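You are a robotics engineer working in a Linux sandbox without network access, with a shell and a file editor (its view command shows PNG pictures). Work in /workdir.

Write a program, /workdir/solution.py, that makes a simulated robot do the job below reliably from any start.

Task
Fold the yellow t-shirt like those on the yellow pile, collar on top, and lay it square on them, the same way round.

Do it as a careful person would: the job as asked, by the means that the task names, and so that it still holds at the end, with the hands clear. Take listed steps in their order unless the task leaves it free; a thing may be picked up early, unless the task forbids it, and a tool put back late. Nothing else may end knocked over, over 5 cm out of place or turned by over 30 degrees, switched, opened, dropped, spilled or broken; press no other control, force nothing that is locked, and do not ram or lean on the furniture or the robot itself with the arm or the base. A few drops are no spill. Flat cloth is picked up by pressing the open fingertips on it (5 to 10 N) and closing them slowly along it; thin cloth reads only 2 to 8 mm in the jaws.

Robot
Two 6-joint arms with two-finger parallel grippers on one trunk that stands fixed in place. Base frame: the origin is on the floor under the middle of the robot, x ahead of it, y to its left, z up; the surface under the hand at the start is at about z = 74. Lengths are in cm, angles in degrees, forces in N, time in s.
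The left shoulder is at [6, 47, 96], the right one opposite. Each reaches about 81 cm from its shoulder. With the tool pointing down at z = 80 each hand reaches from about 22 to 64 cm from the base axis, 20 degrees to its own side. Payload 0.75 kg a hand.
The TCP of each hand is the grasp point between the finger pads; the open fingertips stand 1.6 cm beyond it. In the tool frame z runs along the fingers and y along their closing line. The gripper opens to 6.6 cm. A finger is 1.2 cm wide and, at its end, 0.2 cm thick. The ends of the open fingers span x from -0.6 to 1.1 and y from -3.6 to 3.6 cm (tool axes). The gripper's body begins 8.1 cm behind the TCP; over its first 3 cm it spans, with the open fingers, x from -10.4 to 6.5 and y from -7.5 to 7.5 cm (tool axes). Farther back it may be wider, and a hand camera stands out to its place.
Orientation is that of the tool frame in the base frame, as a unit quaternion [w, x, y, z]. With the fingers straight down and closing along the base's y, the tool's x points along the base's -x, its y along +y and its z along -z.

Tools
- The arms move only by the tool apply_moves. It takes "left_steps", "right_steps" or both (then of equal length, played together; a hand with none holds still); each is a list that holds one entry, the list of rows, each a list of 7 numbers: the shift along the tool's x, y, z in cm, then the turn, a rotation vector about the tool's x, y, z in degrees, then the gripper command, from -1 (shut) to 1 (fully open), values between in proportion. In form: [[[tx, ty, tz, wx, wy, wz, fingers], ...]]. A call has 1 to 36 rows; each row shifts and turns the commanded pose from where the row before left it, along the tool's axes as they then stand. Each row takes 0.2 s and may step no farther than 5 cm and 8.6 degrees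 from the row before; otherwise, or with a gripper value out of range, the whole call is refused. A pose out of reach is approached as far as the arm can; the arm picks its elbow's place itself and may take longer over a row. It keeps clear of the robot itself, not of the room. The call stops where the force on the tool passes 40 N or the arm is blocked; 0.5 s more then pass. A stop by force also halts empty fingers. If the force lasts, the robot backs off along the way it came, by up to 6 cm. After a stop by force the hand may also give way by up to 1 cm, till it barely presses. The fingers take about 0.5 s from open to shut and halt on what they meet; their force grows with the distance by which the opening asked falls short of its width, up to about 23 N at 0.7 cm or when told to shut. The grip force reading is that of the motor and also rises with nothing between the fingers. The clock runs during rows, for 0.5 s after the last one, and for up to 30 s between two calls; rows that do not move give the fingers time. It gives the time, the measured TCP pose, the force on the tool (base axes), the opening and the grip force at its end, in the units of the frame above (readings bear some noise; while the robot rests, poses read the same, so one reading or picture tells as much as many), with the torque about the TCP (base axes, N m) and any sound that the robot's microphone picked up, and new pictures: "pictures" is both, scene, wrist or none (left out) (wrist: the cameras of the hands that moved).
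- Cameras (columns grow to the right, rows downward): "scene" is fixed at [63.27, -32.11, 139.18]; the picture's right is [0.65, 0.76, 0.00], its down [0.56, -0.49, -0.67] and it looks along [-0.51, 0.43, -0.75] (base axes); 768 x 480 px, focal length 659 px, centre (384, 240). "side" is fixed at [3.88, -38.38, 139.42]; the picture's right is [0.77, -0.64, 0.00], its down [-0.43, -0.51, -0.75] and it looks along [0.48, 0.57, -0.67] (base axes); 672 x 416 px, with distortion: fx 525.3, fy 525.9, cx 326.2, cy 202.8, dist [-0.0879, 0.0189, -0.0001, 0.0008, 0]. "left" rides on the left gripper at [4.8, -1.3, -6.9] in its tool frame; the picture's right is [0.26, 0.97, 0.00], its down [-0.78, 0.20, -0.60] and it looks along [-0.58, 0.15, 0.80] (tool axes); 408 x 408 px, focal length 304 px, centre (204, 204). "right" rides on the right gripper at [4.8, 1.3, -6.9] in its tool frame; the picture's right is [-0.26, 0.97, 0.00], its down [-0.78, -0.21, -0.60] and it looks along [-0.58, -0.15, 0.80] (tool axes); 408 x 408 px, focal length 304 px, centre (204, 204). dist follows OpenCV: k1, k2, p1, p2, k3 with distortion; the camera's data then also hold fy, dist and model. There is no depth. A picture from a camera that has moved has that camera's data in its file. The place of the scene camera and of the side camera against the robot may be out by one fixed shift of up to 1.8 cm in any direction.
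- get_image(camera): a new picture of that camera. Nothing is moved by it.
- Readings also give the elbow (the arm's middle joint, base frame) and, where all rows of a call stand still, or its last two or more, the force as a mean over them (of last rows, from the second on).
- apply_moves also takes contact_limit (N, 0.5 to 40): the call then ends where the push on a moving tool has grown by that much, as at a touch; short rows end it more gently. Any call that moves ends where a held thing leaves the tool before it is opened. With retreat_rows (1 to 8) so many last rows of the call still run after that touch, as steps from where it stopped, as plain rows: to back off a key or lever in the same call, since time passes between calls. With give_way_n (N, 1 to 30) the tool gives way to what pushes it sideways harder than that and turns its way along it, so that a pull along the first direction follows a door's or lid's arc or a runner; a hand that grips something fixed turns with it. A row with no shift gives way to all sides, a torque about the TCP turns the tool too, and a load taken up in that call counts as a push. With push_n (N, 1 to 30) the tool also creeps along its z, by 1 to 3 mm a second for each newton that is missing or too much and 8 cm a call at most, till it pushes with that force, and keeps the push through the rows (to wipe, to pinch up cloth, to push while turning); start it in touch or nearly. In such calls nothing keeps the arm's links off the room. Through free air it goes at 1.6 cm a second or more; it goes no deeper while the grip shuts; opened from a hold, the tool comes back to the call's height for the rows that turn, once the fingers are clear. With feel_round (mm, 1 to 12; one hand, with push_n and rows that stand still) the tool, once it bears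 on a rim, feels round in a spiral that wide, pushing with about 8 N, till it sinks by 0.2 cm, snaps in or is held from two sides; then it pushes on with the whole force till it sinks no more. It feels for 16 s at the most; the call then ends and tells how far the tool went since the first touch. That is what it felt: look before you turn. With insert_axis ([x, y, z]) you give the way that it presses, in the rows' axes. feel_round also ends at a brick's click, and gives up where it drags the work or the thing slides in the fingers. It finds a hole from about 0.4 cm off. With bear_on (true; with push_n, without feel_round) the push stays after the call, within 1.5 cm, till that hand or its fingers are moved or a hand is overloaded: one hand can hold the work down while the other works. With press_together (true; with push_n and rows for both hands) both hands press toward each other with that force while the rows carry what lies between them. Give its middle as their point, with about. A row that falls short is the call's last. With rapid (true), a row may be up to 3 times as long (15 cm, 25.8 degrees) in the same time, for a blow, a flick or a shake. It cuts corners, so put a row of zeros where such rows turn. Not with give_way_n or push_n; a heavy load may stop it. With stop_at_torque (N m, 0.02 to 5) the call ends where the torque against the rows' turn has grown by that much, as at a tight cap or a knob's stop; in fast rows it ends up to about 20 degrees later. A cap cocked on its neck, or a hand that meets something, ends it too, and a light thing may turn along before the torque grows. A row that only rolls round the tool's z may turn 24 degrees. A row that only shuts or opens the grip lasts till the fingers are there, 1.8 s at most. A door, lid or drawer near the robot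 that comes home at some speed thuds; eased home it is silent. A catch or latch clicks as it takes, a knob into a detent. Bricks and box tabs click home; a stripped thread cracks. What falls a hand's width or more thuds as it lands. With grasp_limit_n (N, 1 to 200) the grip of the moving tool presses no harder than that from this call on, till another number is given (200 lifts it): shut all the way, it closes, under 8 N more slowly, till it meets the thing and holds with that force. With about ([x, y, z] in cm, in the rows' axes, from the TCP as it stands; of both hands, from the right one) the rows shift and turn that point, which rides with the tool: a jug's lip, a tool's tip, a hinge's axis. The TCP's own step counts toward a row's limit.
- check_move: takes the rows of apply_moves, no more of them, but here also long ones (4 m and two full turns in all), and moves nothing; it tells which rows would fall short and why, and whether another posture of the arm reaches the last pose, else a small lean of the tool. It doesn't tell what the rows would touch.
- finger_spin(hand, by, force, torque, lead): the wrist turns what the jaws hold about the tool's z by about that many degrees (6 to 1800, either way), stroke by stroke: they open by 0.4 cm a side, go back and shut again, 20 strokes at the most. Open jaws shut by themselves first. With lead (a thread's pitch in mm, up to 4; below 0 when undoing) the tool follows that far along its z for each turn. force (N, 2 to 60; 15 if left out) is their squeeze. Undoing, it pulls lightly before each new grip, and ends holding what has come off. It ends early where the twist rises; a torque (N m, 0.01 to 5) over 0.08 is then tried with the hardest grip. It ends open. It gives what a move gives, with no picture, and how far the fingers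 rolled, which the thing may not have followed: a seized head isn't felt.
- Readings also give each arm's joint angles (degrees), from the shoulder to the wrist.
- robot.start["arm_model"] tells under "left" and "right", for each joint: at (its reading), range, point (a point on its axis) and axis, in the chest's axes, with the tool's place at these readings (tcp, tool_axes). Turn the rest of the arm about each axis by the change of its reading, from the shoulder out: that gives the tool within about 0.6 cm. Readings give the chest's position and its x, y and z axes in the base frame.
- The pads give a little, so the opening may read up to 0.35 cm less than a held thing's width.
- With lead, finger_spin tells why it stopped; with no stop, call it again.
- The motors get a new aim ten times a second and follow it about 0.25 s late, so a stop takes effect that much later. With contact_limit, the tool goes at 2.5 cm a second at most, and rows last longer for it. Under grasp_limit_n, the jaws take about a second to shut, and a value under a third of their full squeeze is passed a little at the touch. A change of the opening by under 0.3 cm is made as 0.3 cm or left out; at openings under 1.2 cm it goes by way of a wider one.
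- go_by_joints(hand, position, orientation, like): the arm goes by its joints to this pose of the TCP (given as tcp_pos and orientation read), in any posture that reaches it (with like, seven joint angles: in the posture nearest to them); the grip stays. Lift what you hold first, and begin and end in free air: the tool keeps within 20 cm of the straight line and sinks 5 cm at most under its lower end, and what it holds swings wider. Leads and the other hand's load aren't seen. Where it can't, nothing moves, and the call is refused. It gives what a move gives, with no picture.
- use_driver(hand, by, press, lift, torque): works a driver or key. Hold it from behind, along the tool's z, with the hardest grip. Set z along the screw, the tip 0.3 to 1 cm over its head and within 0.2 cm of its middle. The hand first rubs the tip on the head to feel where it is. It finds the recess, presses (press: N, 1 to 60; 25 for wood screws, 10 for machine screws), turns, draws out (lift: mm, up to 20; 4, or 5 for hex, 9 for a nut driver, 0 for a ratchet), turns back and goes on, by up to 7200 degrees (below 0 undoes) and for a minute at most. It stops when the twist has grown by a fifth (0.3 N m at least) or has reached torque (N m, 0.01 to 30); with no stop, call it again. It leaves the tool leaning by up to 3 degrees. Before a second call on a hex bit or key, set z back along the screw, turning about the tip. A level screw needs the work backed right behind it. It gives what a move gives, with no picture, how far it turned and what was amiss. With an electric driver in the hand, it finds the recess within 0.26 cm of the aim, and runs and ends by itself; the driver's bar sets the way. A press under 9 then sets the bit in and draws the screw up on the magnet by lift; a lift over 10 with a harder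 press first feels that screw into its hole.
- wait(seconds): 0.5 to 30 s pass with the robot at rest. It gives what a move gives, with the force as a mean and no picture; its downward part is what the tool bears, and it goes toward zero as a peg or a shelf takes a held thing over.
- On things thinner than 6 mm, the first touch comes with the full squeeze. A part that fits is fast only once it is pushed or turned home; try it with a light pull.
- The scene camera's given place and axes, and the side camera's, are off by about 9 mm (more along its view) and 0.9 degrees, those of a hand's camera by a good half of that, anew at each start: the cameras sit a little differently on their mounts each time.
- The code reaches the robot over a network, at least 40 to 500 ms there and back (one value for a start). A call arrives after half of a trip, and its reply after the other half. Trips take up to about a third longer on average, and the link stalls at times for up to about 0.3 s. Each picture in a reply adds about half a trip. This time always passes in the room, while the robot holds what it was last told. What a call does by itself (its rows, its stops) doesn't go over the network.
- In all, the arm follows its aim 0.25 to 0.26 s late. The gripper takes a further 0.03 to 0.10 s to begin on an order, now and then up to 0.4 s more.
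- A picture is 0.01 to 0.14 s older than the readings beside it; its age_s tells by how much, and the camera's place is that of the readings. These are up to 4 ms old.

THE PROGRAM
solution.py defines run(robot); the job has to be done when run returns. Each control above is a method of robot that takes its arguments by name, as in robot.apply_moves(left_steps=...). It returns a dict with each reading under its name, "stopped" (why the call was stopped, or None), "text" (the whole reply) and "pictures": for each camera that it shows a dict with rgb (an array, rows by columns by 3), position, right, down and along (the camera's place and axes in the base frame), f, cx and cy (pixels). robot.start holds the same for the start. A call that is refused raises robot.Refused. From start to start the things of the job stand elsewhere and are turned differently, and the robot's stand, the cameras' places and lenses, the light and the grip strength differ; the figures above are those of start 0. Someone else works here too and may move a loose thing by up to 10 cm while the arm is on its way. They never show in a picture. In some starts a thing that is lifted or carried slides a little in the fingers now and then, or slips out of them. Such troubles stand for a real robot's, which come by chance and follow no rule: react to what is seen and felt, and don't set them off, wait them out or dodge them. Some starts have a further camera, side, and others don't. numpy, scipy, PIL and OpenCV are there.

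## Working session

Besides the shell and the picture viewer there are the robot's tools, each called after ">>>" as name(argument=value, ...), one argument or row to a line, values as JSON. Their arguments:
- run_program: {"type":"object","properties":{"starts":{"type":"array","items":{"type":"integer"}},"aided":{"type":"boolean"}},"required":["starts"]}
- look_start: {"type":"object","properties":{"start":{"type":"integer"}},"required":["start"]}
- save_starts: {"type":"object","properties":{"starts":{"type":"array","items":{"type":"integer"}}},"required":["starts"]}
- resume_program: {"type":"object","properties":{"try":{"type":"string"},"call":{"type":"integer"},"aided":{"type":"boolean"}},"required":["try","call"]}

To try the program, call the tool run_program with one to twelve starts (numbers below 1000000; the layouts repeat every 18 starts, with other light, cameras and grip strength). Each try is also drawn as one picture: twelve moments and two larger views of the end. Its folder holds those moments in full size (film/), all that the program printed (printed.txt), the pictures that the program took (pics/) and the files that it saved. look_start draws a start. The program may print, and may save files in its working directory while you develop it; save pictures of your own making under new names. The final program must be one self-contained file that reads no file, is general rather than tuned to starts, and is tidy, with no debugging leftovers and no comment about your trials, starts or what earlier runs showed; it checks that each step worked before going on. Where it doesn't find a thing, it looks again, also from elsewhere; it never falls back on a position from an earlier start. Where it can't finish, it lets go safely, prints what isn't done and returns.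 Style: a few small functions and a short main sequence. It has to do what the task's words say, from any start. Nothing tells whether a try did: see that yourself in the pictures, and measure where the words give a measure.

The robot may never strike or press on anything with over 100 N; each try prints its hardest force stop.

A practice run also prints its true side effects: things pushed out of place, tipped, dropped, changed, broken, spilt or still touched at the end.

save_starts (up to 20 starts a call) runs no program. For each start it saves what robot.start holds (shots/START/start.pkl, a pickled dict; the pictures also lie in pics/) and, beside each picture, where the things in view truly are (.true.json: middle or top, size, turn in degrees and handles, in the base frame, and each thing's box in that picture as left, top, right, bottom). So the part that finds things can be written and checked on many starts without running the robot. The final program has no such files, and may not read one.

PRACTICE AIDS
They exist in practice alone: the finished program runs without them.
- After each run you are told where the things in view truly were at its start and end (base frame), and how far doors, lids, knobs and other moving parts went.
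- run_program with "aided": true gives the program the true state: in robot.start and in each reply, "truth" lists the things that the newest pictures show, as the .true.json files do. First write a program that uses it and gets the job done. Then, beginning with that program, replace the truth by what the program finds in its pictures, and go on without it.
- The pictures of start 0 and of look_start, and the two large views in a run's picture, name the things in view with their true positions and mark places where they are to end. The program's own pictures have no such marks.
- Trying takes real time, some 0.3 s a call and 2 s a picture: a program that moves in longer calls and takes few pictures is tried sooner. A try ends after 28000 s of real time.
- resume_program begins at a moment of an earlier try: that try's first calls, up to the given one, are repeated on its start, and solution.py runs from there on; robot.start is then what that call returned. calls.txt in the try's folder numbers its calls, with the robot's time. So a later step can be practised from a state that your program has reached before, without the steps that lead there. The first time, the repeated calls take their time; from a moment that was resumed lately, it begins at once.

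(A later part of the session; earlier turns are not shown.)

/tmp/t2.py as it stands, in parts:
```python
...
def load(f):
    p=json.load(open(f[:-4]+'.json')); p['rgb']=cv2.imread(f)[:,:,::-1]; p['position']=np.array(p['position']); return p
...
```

```bash
cd /workdir; cat > dev/sheet.py <<'E'
# sheet.py run starts looks(comma; negative from end) : crops of ortho looks, one row per start
import sys,glob,cv2,numpy as np
run,starts,looks=sys.argv[1],sys.argv[2].split(','),[int(a) for a in sys.argv[3].split(',')]
x0,x1=(int(a) for a in (sys.argv[4] if len(sys.argv)>4 else '80,270').split(','))
rows=[]
for s in starts:
    F=sorted(glob.glob(f'/workdir/runs/{run}_start{s}/L*.png')); row=[]
    for n in looks:
        try: f=F[n-1 if n>0 else n]; im=cv2.imread(f)[:,x0:x1].copy(); cv2.putText(im,f'{s} {f[-7:-4]}',(2,12),0,.45,(0,0,200),1)
        except IndexError: im=np.zeros((310,x1-x0,3),np.uint8)
        row.append(im)
    rows.append(np.hstack(row))
k=max(1,1950//rows[0].shape[1]); rows+=[rows[0]*0]*(-len(rows)%k)
cv2.imwrite('/tmp/a.png',np.vstack([np.hstack(rows[i:i+k]) for i in range(0,len(rows),k)]))
E
python3 dev/sheet.py 015 0,2,7,10,12,14,8,16,13,6 6,7,8,9,12 75,265; for s in 0 2 7 10 12 14 8 16 13 6; do echo "=== $s"; grep -E 'ERR|Error' runs/015_start$s/log.txt | cut -c1-250 | sed 's/; the commanded.*//; s/(the readings.*//; s/off \[.*w / /; s/  */ /g' | cut -c1-190; grep PINCH runs/015_start$s/log.txt | sed 's/PINCH//' | tr -d "\n' "; echo; done
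```

```text
=== 0
 64 drag_onto t=199 l [ 55.8 7.5 83.2 -70. 20. 22. -1. ] 4 (left hand): the held thing left the tool
 64 drag_onto t=199 r [ 55.8 -8.5 83.2 70. -20. 23. -1. ] 4 (left hand): the held thing left the tool
{l:0.62,r:0.74}{l:0.7,r:0.66}{l:0.66,r:0.66}{l:0.7,r:0.9}
=== 2
 23 fold_side/pinch/shut_on t=62 l [ 48.2 18.2 74.8 -85.9 0.1 30.2 -1. ] 6 (left hand): the held thing left the tool
 23 fold_side/pinch/shut_on t=62 r [ 49.8 -18.7 74.2 89. -0.9 24.6 -1. ] 6 (left hand): the held thing left the tool
{l:0.33,r:0.33}{l:0.72,r:0.66}{l:0.43,r:0.34}{l:0.72,r:0.6}{l:0.77,r:0.42}
=== 7
 76 take/pinch/shut_on t=226 r [57.4 -9.7 74. 68. -5.4 19.1 -1. ] 5 (right hand): the force on the tool passed its limit at 40 N 
 81 drag_onto/take/pinch t=237 r [57.5 -9.7 75.6 67.2 -9. 20.2 0.8] 3 (right hand): the force on the tool passed its limit at 40 N 
{l:0.32,r:0.35}{l:0.28,r:0.57}{l:0.62,r:0.32}{r:0.53}{l:0.62,r:0.25}{r:4.03}{r:0.0}{r:0.0}
=== 10
 23 fold_side/pinch/shut_on t=63 l [ 50.2 19.3 74.6 -90.5 -1.4 26.8 -1. ] 6 (left hand): the held thing left the tool
 23 fold_side/pinch/shut_on t=63 r [ 49.4 -18.4 74.4 87.7 -0.2 27.1 -1. ] 6 (left hand): the held thing left the tool
 39 take/pinch/shut_on t=116 l [ 41.5 4.9 74.5 -89.4 -0.1 20.4 -1. ] 9 (left hand): the held thing left the tool
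 39 take/pinch/shut_on t=116 r [41.6 -8.2 74.6 89.7 -0.8 22.2 -1. ] 9 (left hand): the held thing left the tool
 40 take/pinch/shut_on t=117 l [ 41.8 4.5 74.6 -89.3 0.3 21. -1. ] 1 (right hand): the held thing left the tool
 40 take/pinch/shut_on t=117 r [41.8 -7.8 74.7 89.9 -1.1 22.8 -1. ] 1 (right hand): the held thing left the tool
 73 take/pinch/shut_on t=210 l [ 58.8 5.5 74.9 -69.9 0. 30.8 -1. ] 10 (right hand): the force on the tool passed its limit at 40 N 
 73 take/pinch/shut_on t=210 r [58.4 -6.9 74.4 70. -0.4 24.8 -1. ] 10 (right hand): the force on the tool passed its limit at 40 N 
{l:0.32,r:0.35}{l:0.76,r:0.71}{l:0.3,r:0.48}{l:0.57,r:1.03}{l:0.53,r:1.15}{l:0.51,r:0.6}{l:0.44,r:0.0}{l:0.44,r:0.02}{r:0.0}{r:0.0}{r:0.0}
=== 12
 18 fold_side/pinch/shut_on t=49 r [ 37. -19.7 74.2 99.5 0.8 -6.5 -1. ] 8 (right hand): the held thing left the tool
{l:0.31,r:0.2}{r:0.68}{r:0.37}{l:0.34,r:0.58}{l:0.58,r:0.75}{l:0.65,r:0.78}{l:0.44,r:0.85}
=== 14
 78 drag_onto/take/pinch t=232 r [38.3 -7.2 75.6 87.7 -3.7 23. 0.5] 6 (right hand): the force on the tool passed its limit at 46 N 
{l:0.27,r:0.34}{l:0.27,r:0.3}{l:0.68,r:0.72}{l:0.91,r:0.8}{l:0.65,r:0.0}{r:0.0}{r:0.0}
=== 8
 47 take/pinch/shut_on t=136 r [40.9 -9. 74.5 88.6 -0.5 22.3 -1. ] 4 (right hand): the held thing left the tool
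 48 take/pinch/shut_on t=138 r [40.8 -8.9 74.5 88.6 -0.4 22. -1. ] 4 (right hand): the held thing left the tool
{l:0.37,r:0.24}{l:0.37,r:0.24}{l:0.65,r:0.37}{r:0.37}{r:0.37}{r:4.62}{r:3.09}{r:0.41}{l:0.82,r:0.41}{r:0.37}{r:0.58}{l:0.37,r:0.95}
=== 16
{l:0.33,r:0.3}{l:0.33,r:0.25}{l:0.42,r:0.65}{l:0.68}{l:0.6,r:0.0}{r:0.0}{r:0.0}{r:0.0}
=== 13
 65 take/pinch/shut_on t=207 l [ 48.3 7.8 74.9 -94. -1.3 22.2 -1. ] 7 (right hand): the held thing left the tool
 65 take/pinch/shut_on t=207 r [48.6 -6.2 75.1 89.4 1.4 23.2 -1. ] 7 (right hand): the held thing left the tool
 70 drag_onto t=219 l [ 18.6 4.6 80.6 -79.7 0. 22. -1. ] 5: the arm would meet the robot's body; short by 
 70 drag_onto t=219 r [ 21.3 -10.4 80.6 100.3 0. 23. -1. ] 5: the arm would meet the robot's body; short by 1.1
{l:0.33,r:0.33}{l:0.3,r:0.3}{l:0.33,r:0.7}{l:0.59}{l:0.59,r:0.59}{l:0.37,r:0.52}
=== 6
137 move_pile/push/hover t=414 r [ 27.2 -34.9 75.2 -12.5 -3.3 6.3 1. ] 4 (right hand): the force on the tool passed its limit at 40 N 
{l:0.59,r:0.63}{l:0.29,r:0.62}{l:0.71,r:0.76}{l:0.71,r:0.0}{r:0.0}{r:0.0}{r:0.0}
```

View /tmp/a.png

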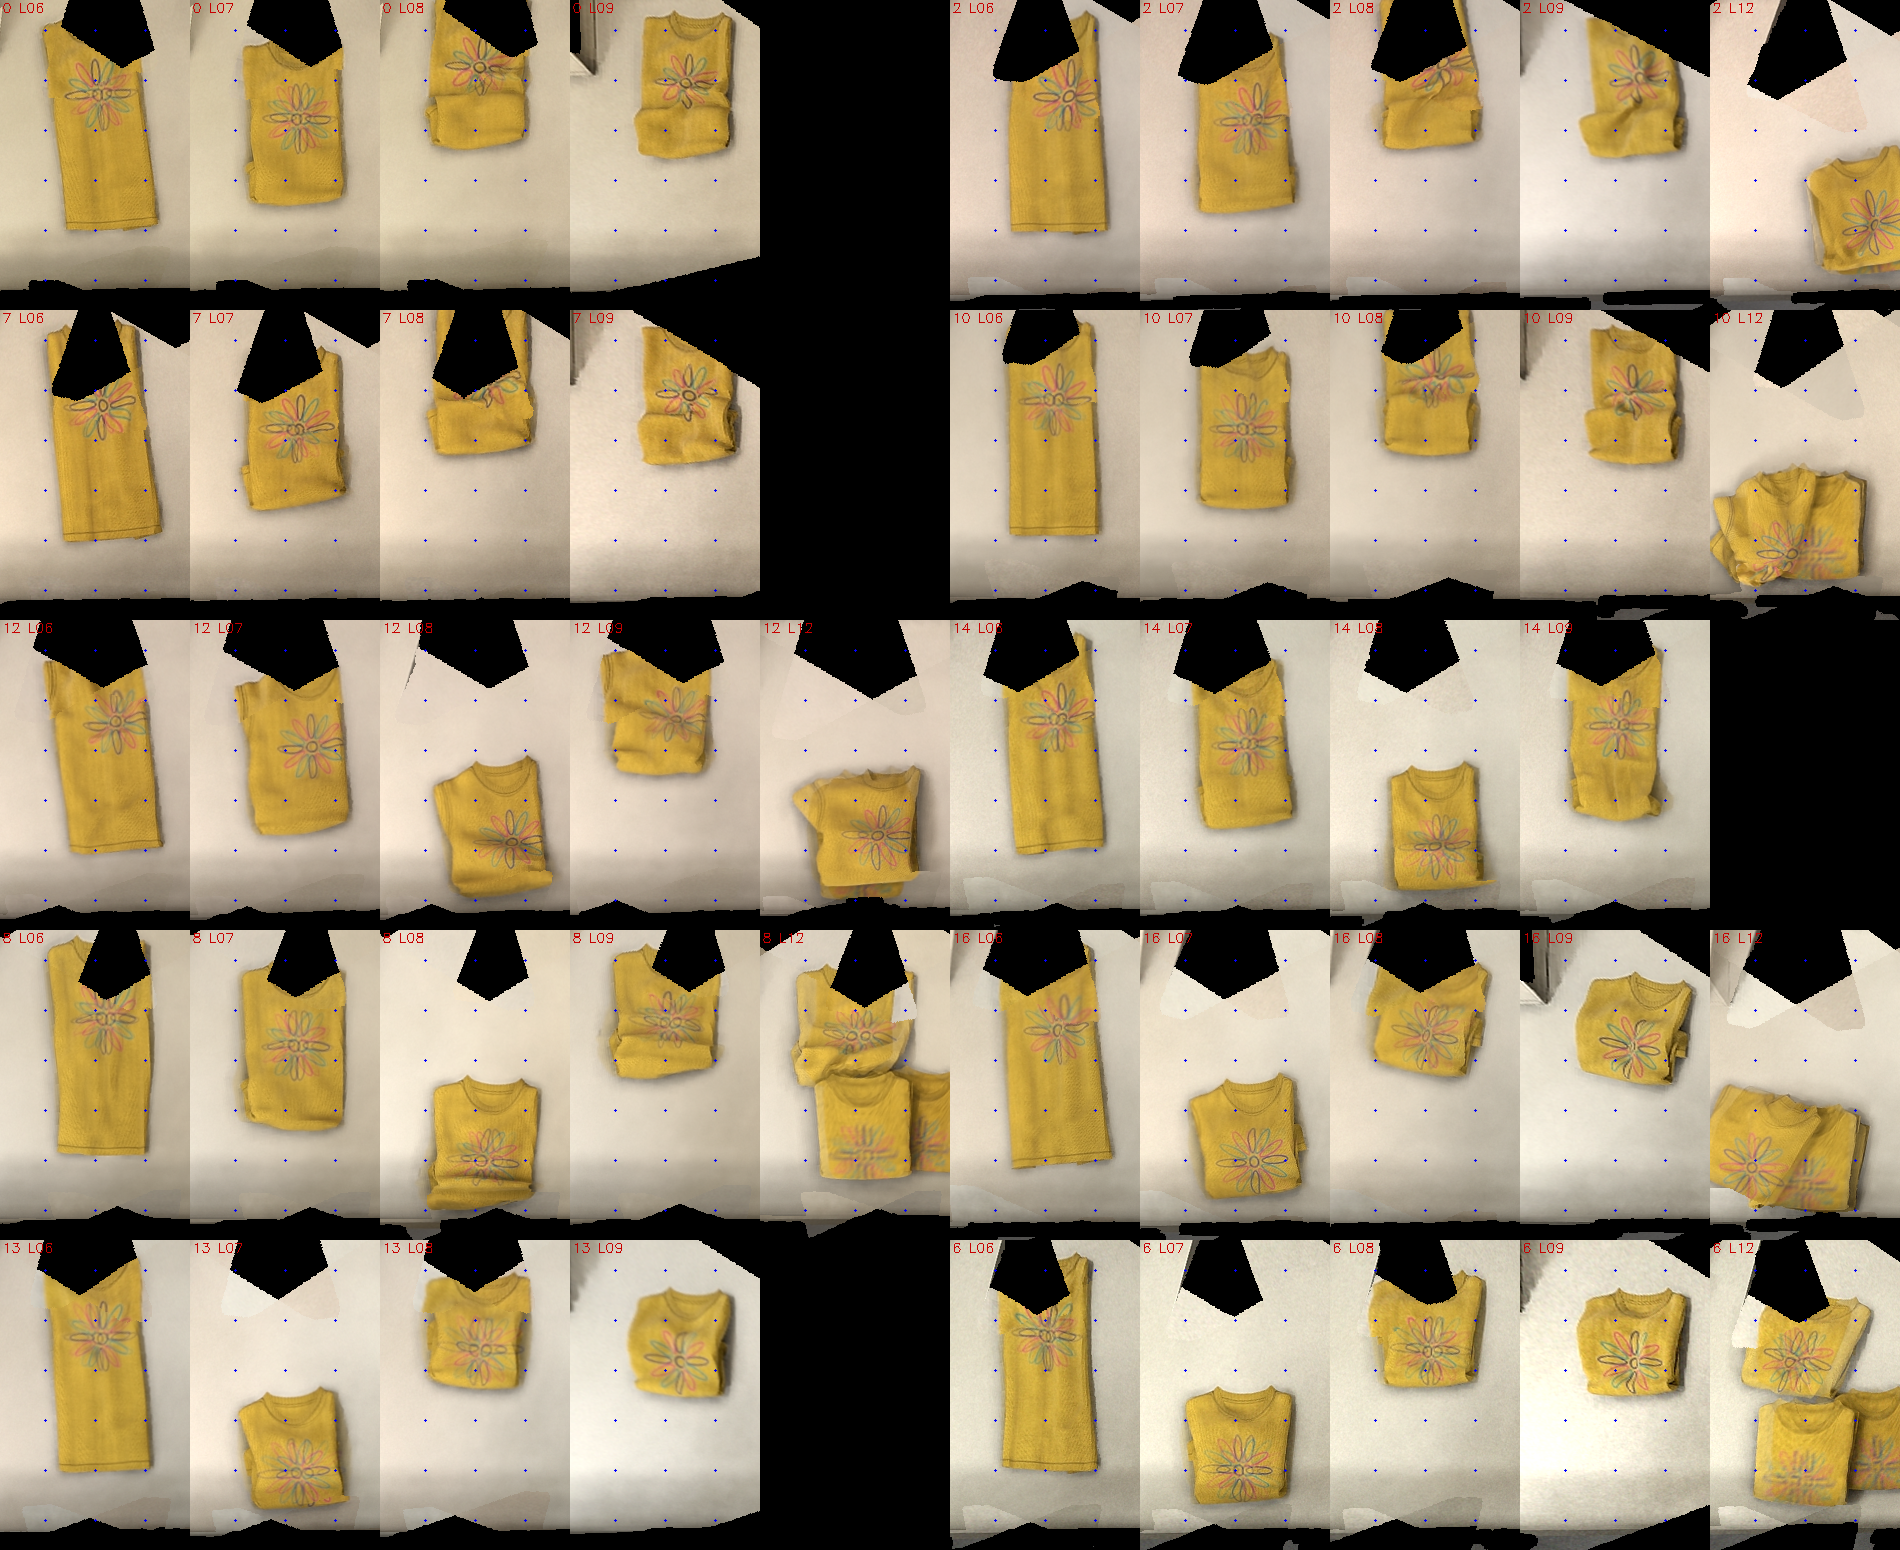

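```bash
cd /workdir
for s in 0 2 7 10 12 14 8 16 13 6; do echo -n "$s: "; grep -E 'LOOK (6|7|8|9) ' runs/015_start$s/log.txt | grep cloth | sed "s/.*'neck', //; s/, (\[.*//; s/, 74\.[0-9]\]/]/g; s/'hem', //; s/'top', //" | tr -d "\n' "; echo; done; for s in 0 2 7 10 12 14 8 16 13 6; do echo -n "$s: "; grep -E 'LOOK (9|10|11) ' runs/015_start$s/log.txt | grep -v _cloth | head -2 | sed "s/.*'top', [0-9.]*)//" | tr -d "\n' "; grep -E '[0-9] move_pile/push t=' runs/015_start$s/log.txt | sed -n 2p | sed 's/.* r //; s/  */ /g; s/w 6.*//'; done
python3 - <<'E'
import json,cv2,numpy as np,glob
ims=[]
for s in (14,10,4,5):
    f=glob.glob(f'shots/{s}/pics/*scene.png')[0]; d=json.load(open(f[:-4]+'.json')); im=cv2.imread(f)
    for x in (70,80,85,90,95):
        for y in range(-70,41,10):
            q=np.array([x,y,74.])-d['position']; z=q@d['along']; p=(int(d['cx']+d['f']*(q@d['right'])/z),int(d['cy']+d['f']*(q@d['down'])/z)); cv2.circle(im,p,2,(0,0,255) if x!=90 else (255,0,0),-1)
    ims.append(cv2.resize(im,(700,440)))
cv2.imwrite('/tmp/a.png',np.vstack([np.hstack(ims[:2]),np.hstack(ims[2:])]))
E
```

```text
0: [72.4,-0.6],[[30.6,-0.2],[29.8,-6.9]],76.1)[67.5,-3.4],[[43.9,4.4],[45.0,-5.5]],76.7)][76.7,-3.5],[[55.1,6.1],[56.6,-4.1]],77.0)]
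2: [72.4,-3.6],[[30.5,2.3],[29.7,-5.9]],76.6)[67.9,-2.5],[[41.3,3.3,75.2],[43.7,-6.6,75.4]],76.8)[78.4,-0.7],[[53.7,4.5,76.1],[56.3,-5.8]],77.7)
7: [72.4,0.0],[[30.1,0.5],[30.3,-9.3]],76.1)][67.5,-2.6],[[45.8,3.6],[49.0,-8.9]],77.4)][77.2,-2.1],[[56.6,4.1],[59.3,-9.0]],77.3)]
10: [72.7,-0.5],[[30.6,1.5],[30.9,-5.2]],76.8)][67.1,-1.5],[[47.0,2.8],[47.2,-5.1]],76.7)][75.8,0.2],[[57.0,4.1],[57.9,-4.0]],77.2)]
12: [71.5,-2.1],[[30.9,1.2],[30.7,-6.9]],76.9)[67.0,-4.5],[[41.6,3.1],[43.9,-3.9]],76.5)[47.6,-5.8],[[30.8,1.5,76.8],[27.5,-5.7,77.0]],78.3)[72.3,-2.9],[[56.1,6.1,76.6],[51.8,-0.1,76.5]],78.2)
14: [71.8,-1.5],[[29.4,0.2],[31.0,-7.2]],76.3)[66.9,-1.7],[[43.7,3.8,75.1],[45.2,-5.3]],76.7)[46.2,-2.9],[[23.5,2.8,76.6],[25.8,-5.7,76.5]],78.4)[70.3,-1.6],[[44.3,4.7],[39.8,-3.1]],78.8)
8: [73.1,-0.9],[[31.5,2.6],[32.1,-2.3]],76.5)[67.9,-2.0],[[46.7,6.5],[43.8,-2.2]],77.9)[44.9,-3.2],[[25.2,7.1,76.9],[31.0,-1.2]],79.0)[71.5,-1.0],[[51.4,8.8,77.0],[57.5,0.7]],79.1)
16: [71.6,-2.2],[[28.7,1.9],[29.5,-7.5]],76.2)][45.5,-3.8],[[29.3,0.3],[31.2,-8.1]],77.8)][69.2,-5.0],[[54.8,3.7],[53.7,-4.7]],77.8)]
13: [71.7,-0.7],[[29.8,1.6],[30.1,-6.2]],76.5)[44.7,-2.2],[[30.6,1.7],[30.7,-5.1]],78.0)[68.5,-2.8],[[55.0,3.3],[53.7,-3.4]],78.0)
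6: [71.5,-1.4],[[30.3,2.2],[29.0,-5.6]],77.0)][45.0,-2.0],[[33.3,2.5],[34.0,-4.9]],78.2)][68.1,-2.4],[[56.4,2.6],[56.9,-4.9]],78.2)]
0: ,([37.2,-45.5,77.1],-57.0),([37.5,-46.6,75.0],-59.0)],([29.5,-1.4,77.1],-89.0)][ 31.2 -31.8 75.8 106.7 -0.8 0.7 1. ] off [-0.2 -0.5 -0.5 0.2 0.3 -0.2] F [-3.2 -1.7 1.3] 
2: ,([34.1,-44.0,77.1],-75.0),([34.3,-44.3,75.0],-77.0)]][ 31. -29.9 76. 94.1 -2. -3.3 1. ] off [-0.2 -0.8 -0.9 -0.1 0.2 -0.8] F [-1.7 -2.9 2.1] 
7: ,([46.0,-45.0,77.1],-71.0)]][ 39.2 -32.4 75.8 96.4 -3.1 -5.8 1. ] off [ 0. -0.6 -1.6 -0.2 0.1 -0.6] F [ 0.9 -1.6 1.8] 
10: ,([37.8,-45.2,77.1],-109.0),([37.3,-45.8,75.0],-111.0)]][ 39.3 -31.1 76. 79.8 -0.9 -0.7 1. ] off [-0.2 -0.7 -0.9 -0.6 0.1 -0.4] F [-3. -2.1 0.7] 
12: ,([41.6,-41.2,77.1],-82.0),([41.8,-41.4,75.0],-84.0)]][ 36.9 -27.4 75.8 94.1 0.2 3.5 1. ] off [ 0.1 -0.6 -0.6 -0.5 -0.2 -0.6] F [-3.6 -2.1 1.9] 
14: ,([37.1,-38.7,77.1],-88.0),([37.0,-39.5,75.0],-91.0)],([36.8,-14.8,75.0],-89.0)][ 35.5 -24.7 76.4 87. -0.7 -0.1 1. ] off [-0.1 -0.6 -0.9 -0.4 0.2 -1.2] F [-2.3 -2.9 2.2] 
8: ,([39.8,-42.4,77.1],-120.0),([39.1,-42.6,75.0],-122.0)],([31.9,-37.2,77.1],-119.0),([32.2,-38.5,75.0],-121.0)][ 42.2 -44.5 76. 147.2 -0.1 1.2 1. ] off [-0. -0.4 -1.2 -0.2 0.3 0.2] F [ 5.2 -0.6 -0.5] 
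16: ,([39.0,-47.8,77.1],-103.0),([38.6,-48.8,75.0],-106.0)]][ 39.4 -32.5 76.3 83.7 -1.7 -2.6 1. ] off [ 0. -0.9 -1.3 -1.2 -0. -0.8] F [-2.5 -3.9 5.3] 
13: ,([35.8,-37.7,77.1],-58.0),([36.1,-38.9,75.0],-61.0)],([29.8,-0.7,77.1],-80.0)][ 29.9 -24.2 76.2 100.6 1.6 -0.2 1. ] off [-0.2 -0.8 -1. -0. 0.2 -0.3] F [-2. -2.9 2.1] 
6: ],([43.1,-38.2,77.1],-79.0)][ 56.2 -36.3 76.1 11.3 -1.9 -2.8 1. ] off [-0.3 -0.3 -1.9 -0.3 0.1 -1.1] F [ 7.7 1.9 -0.2] 
```

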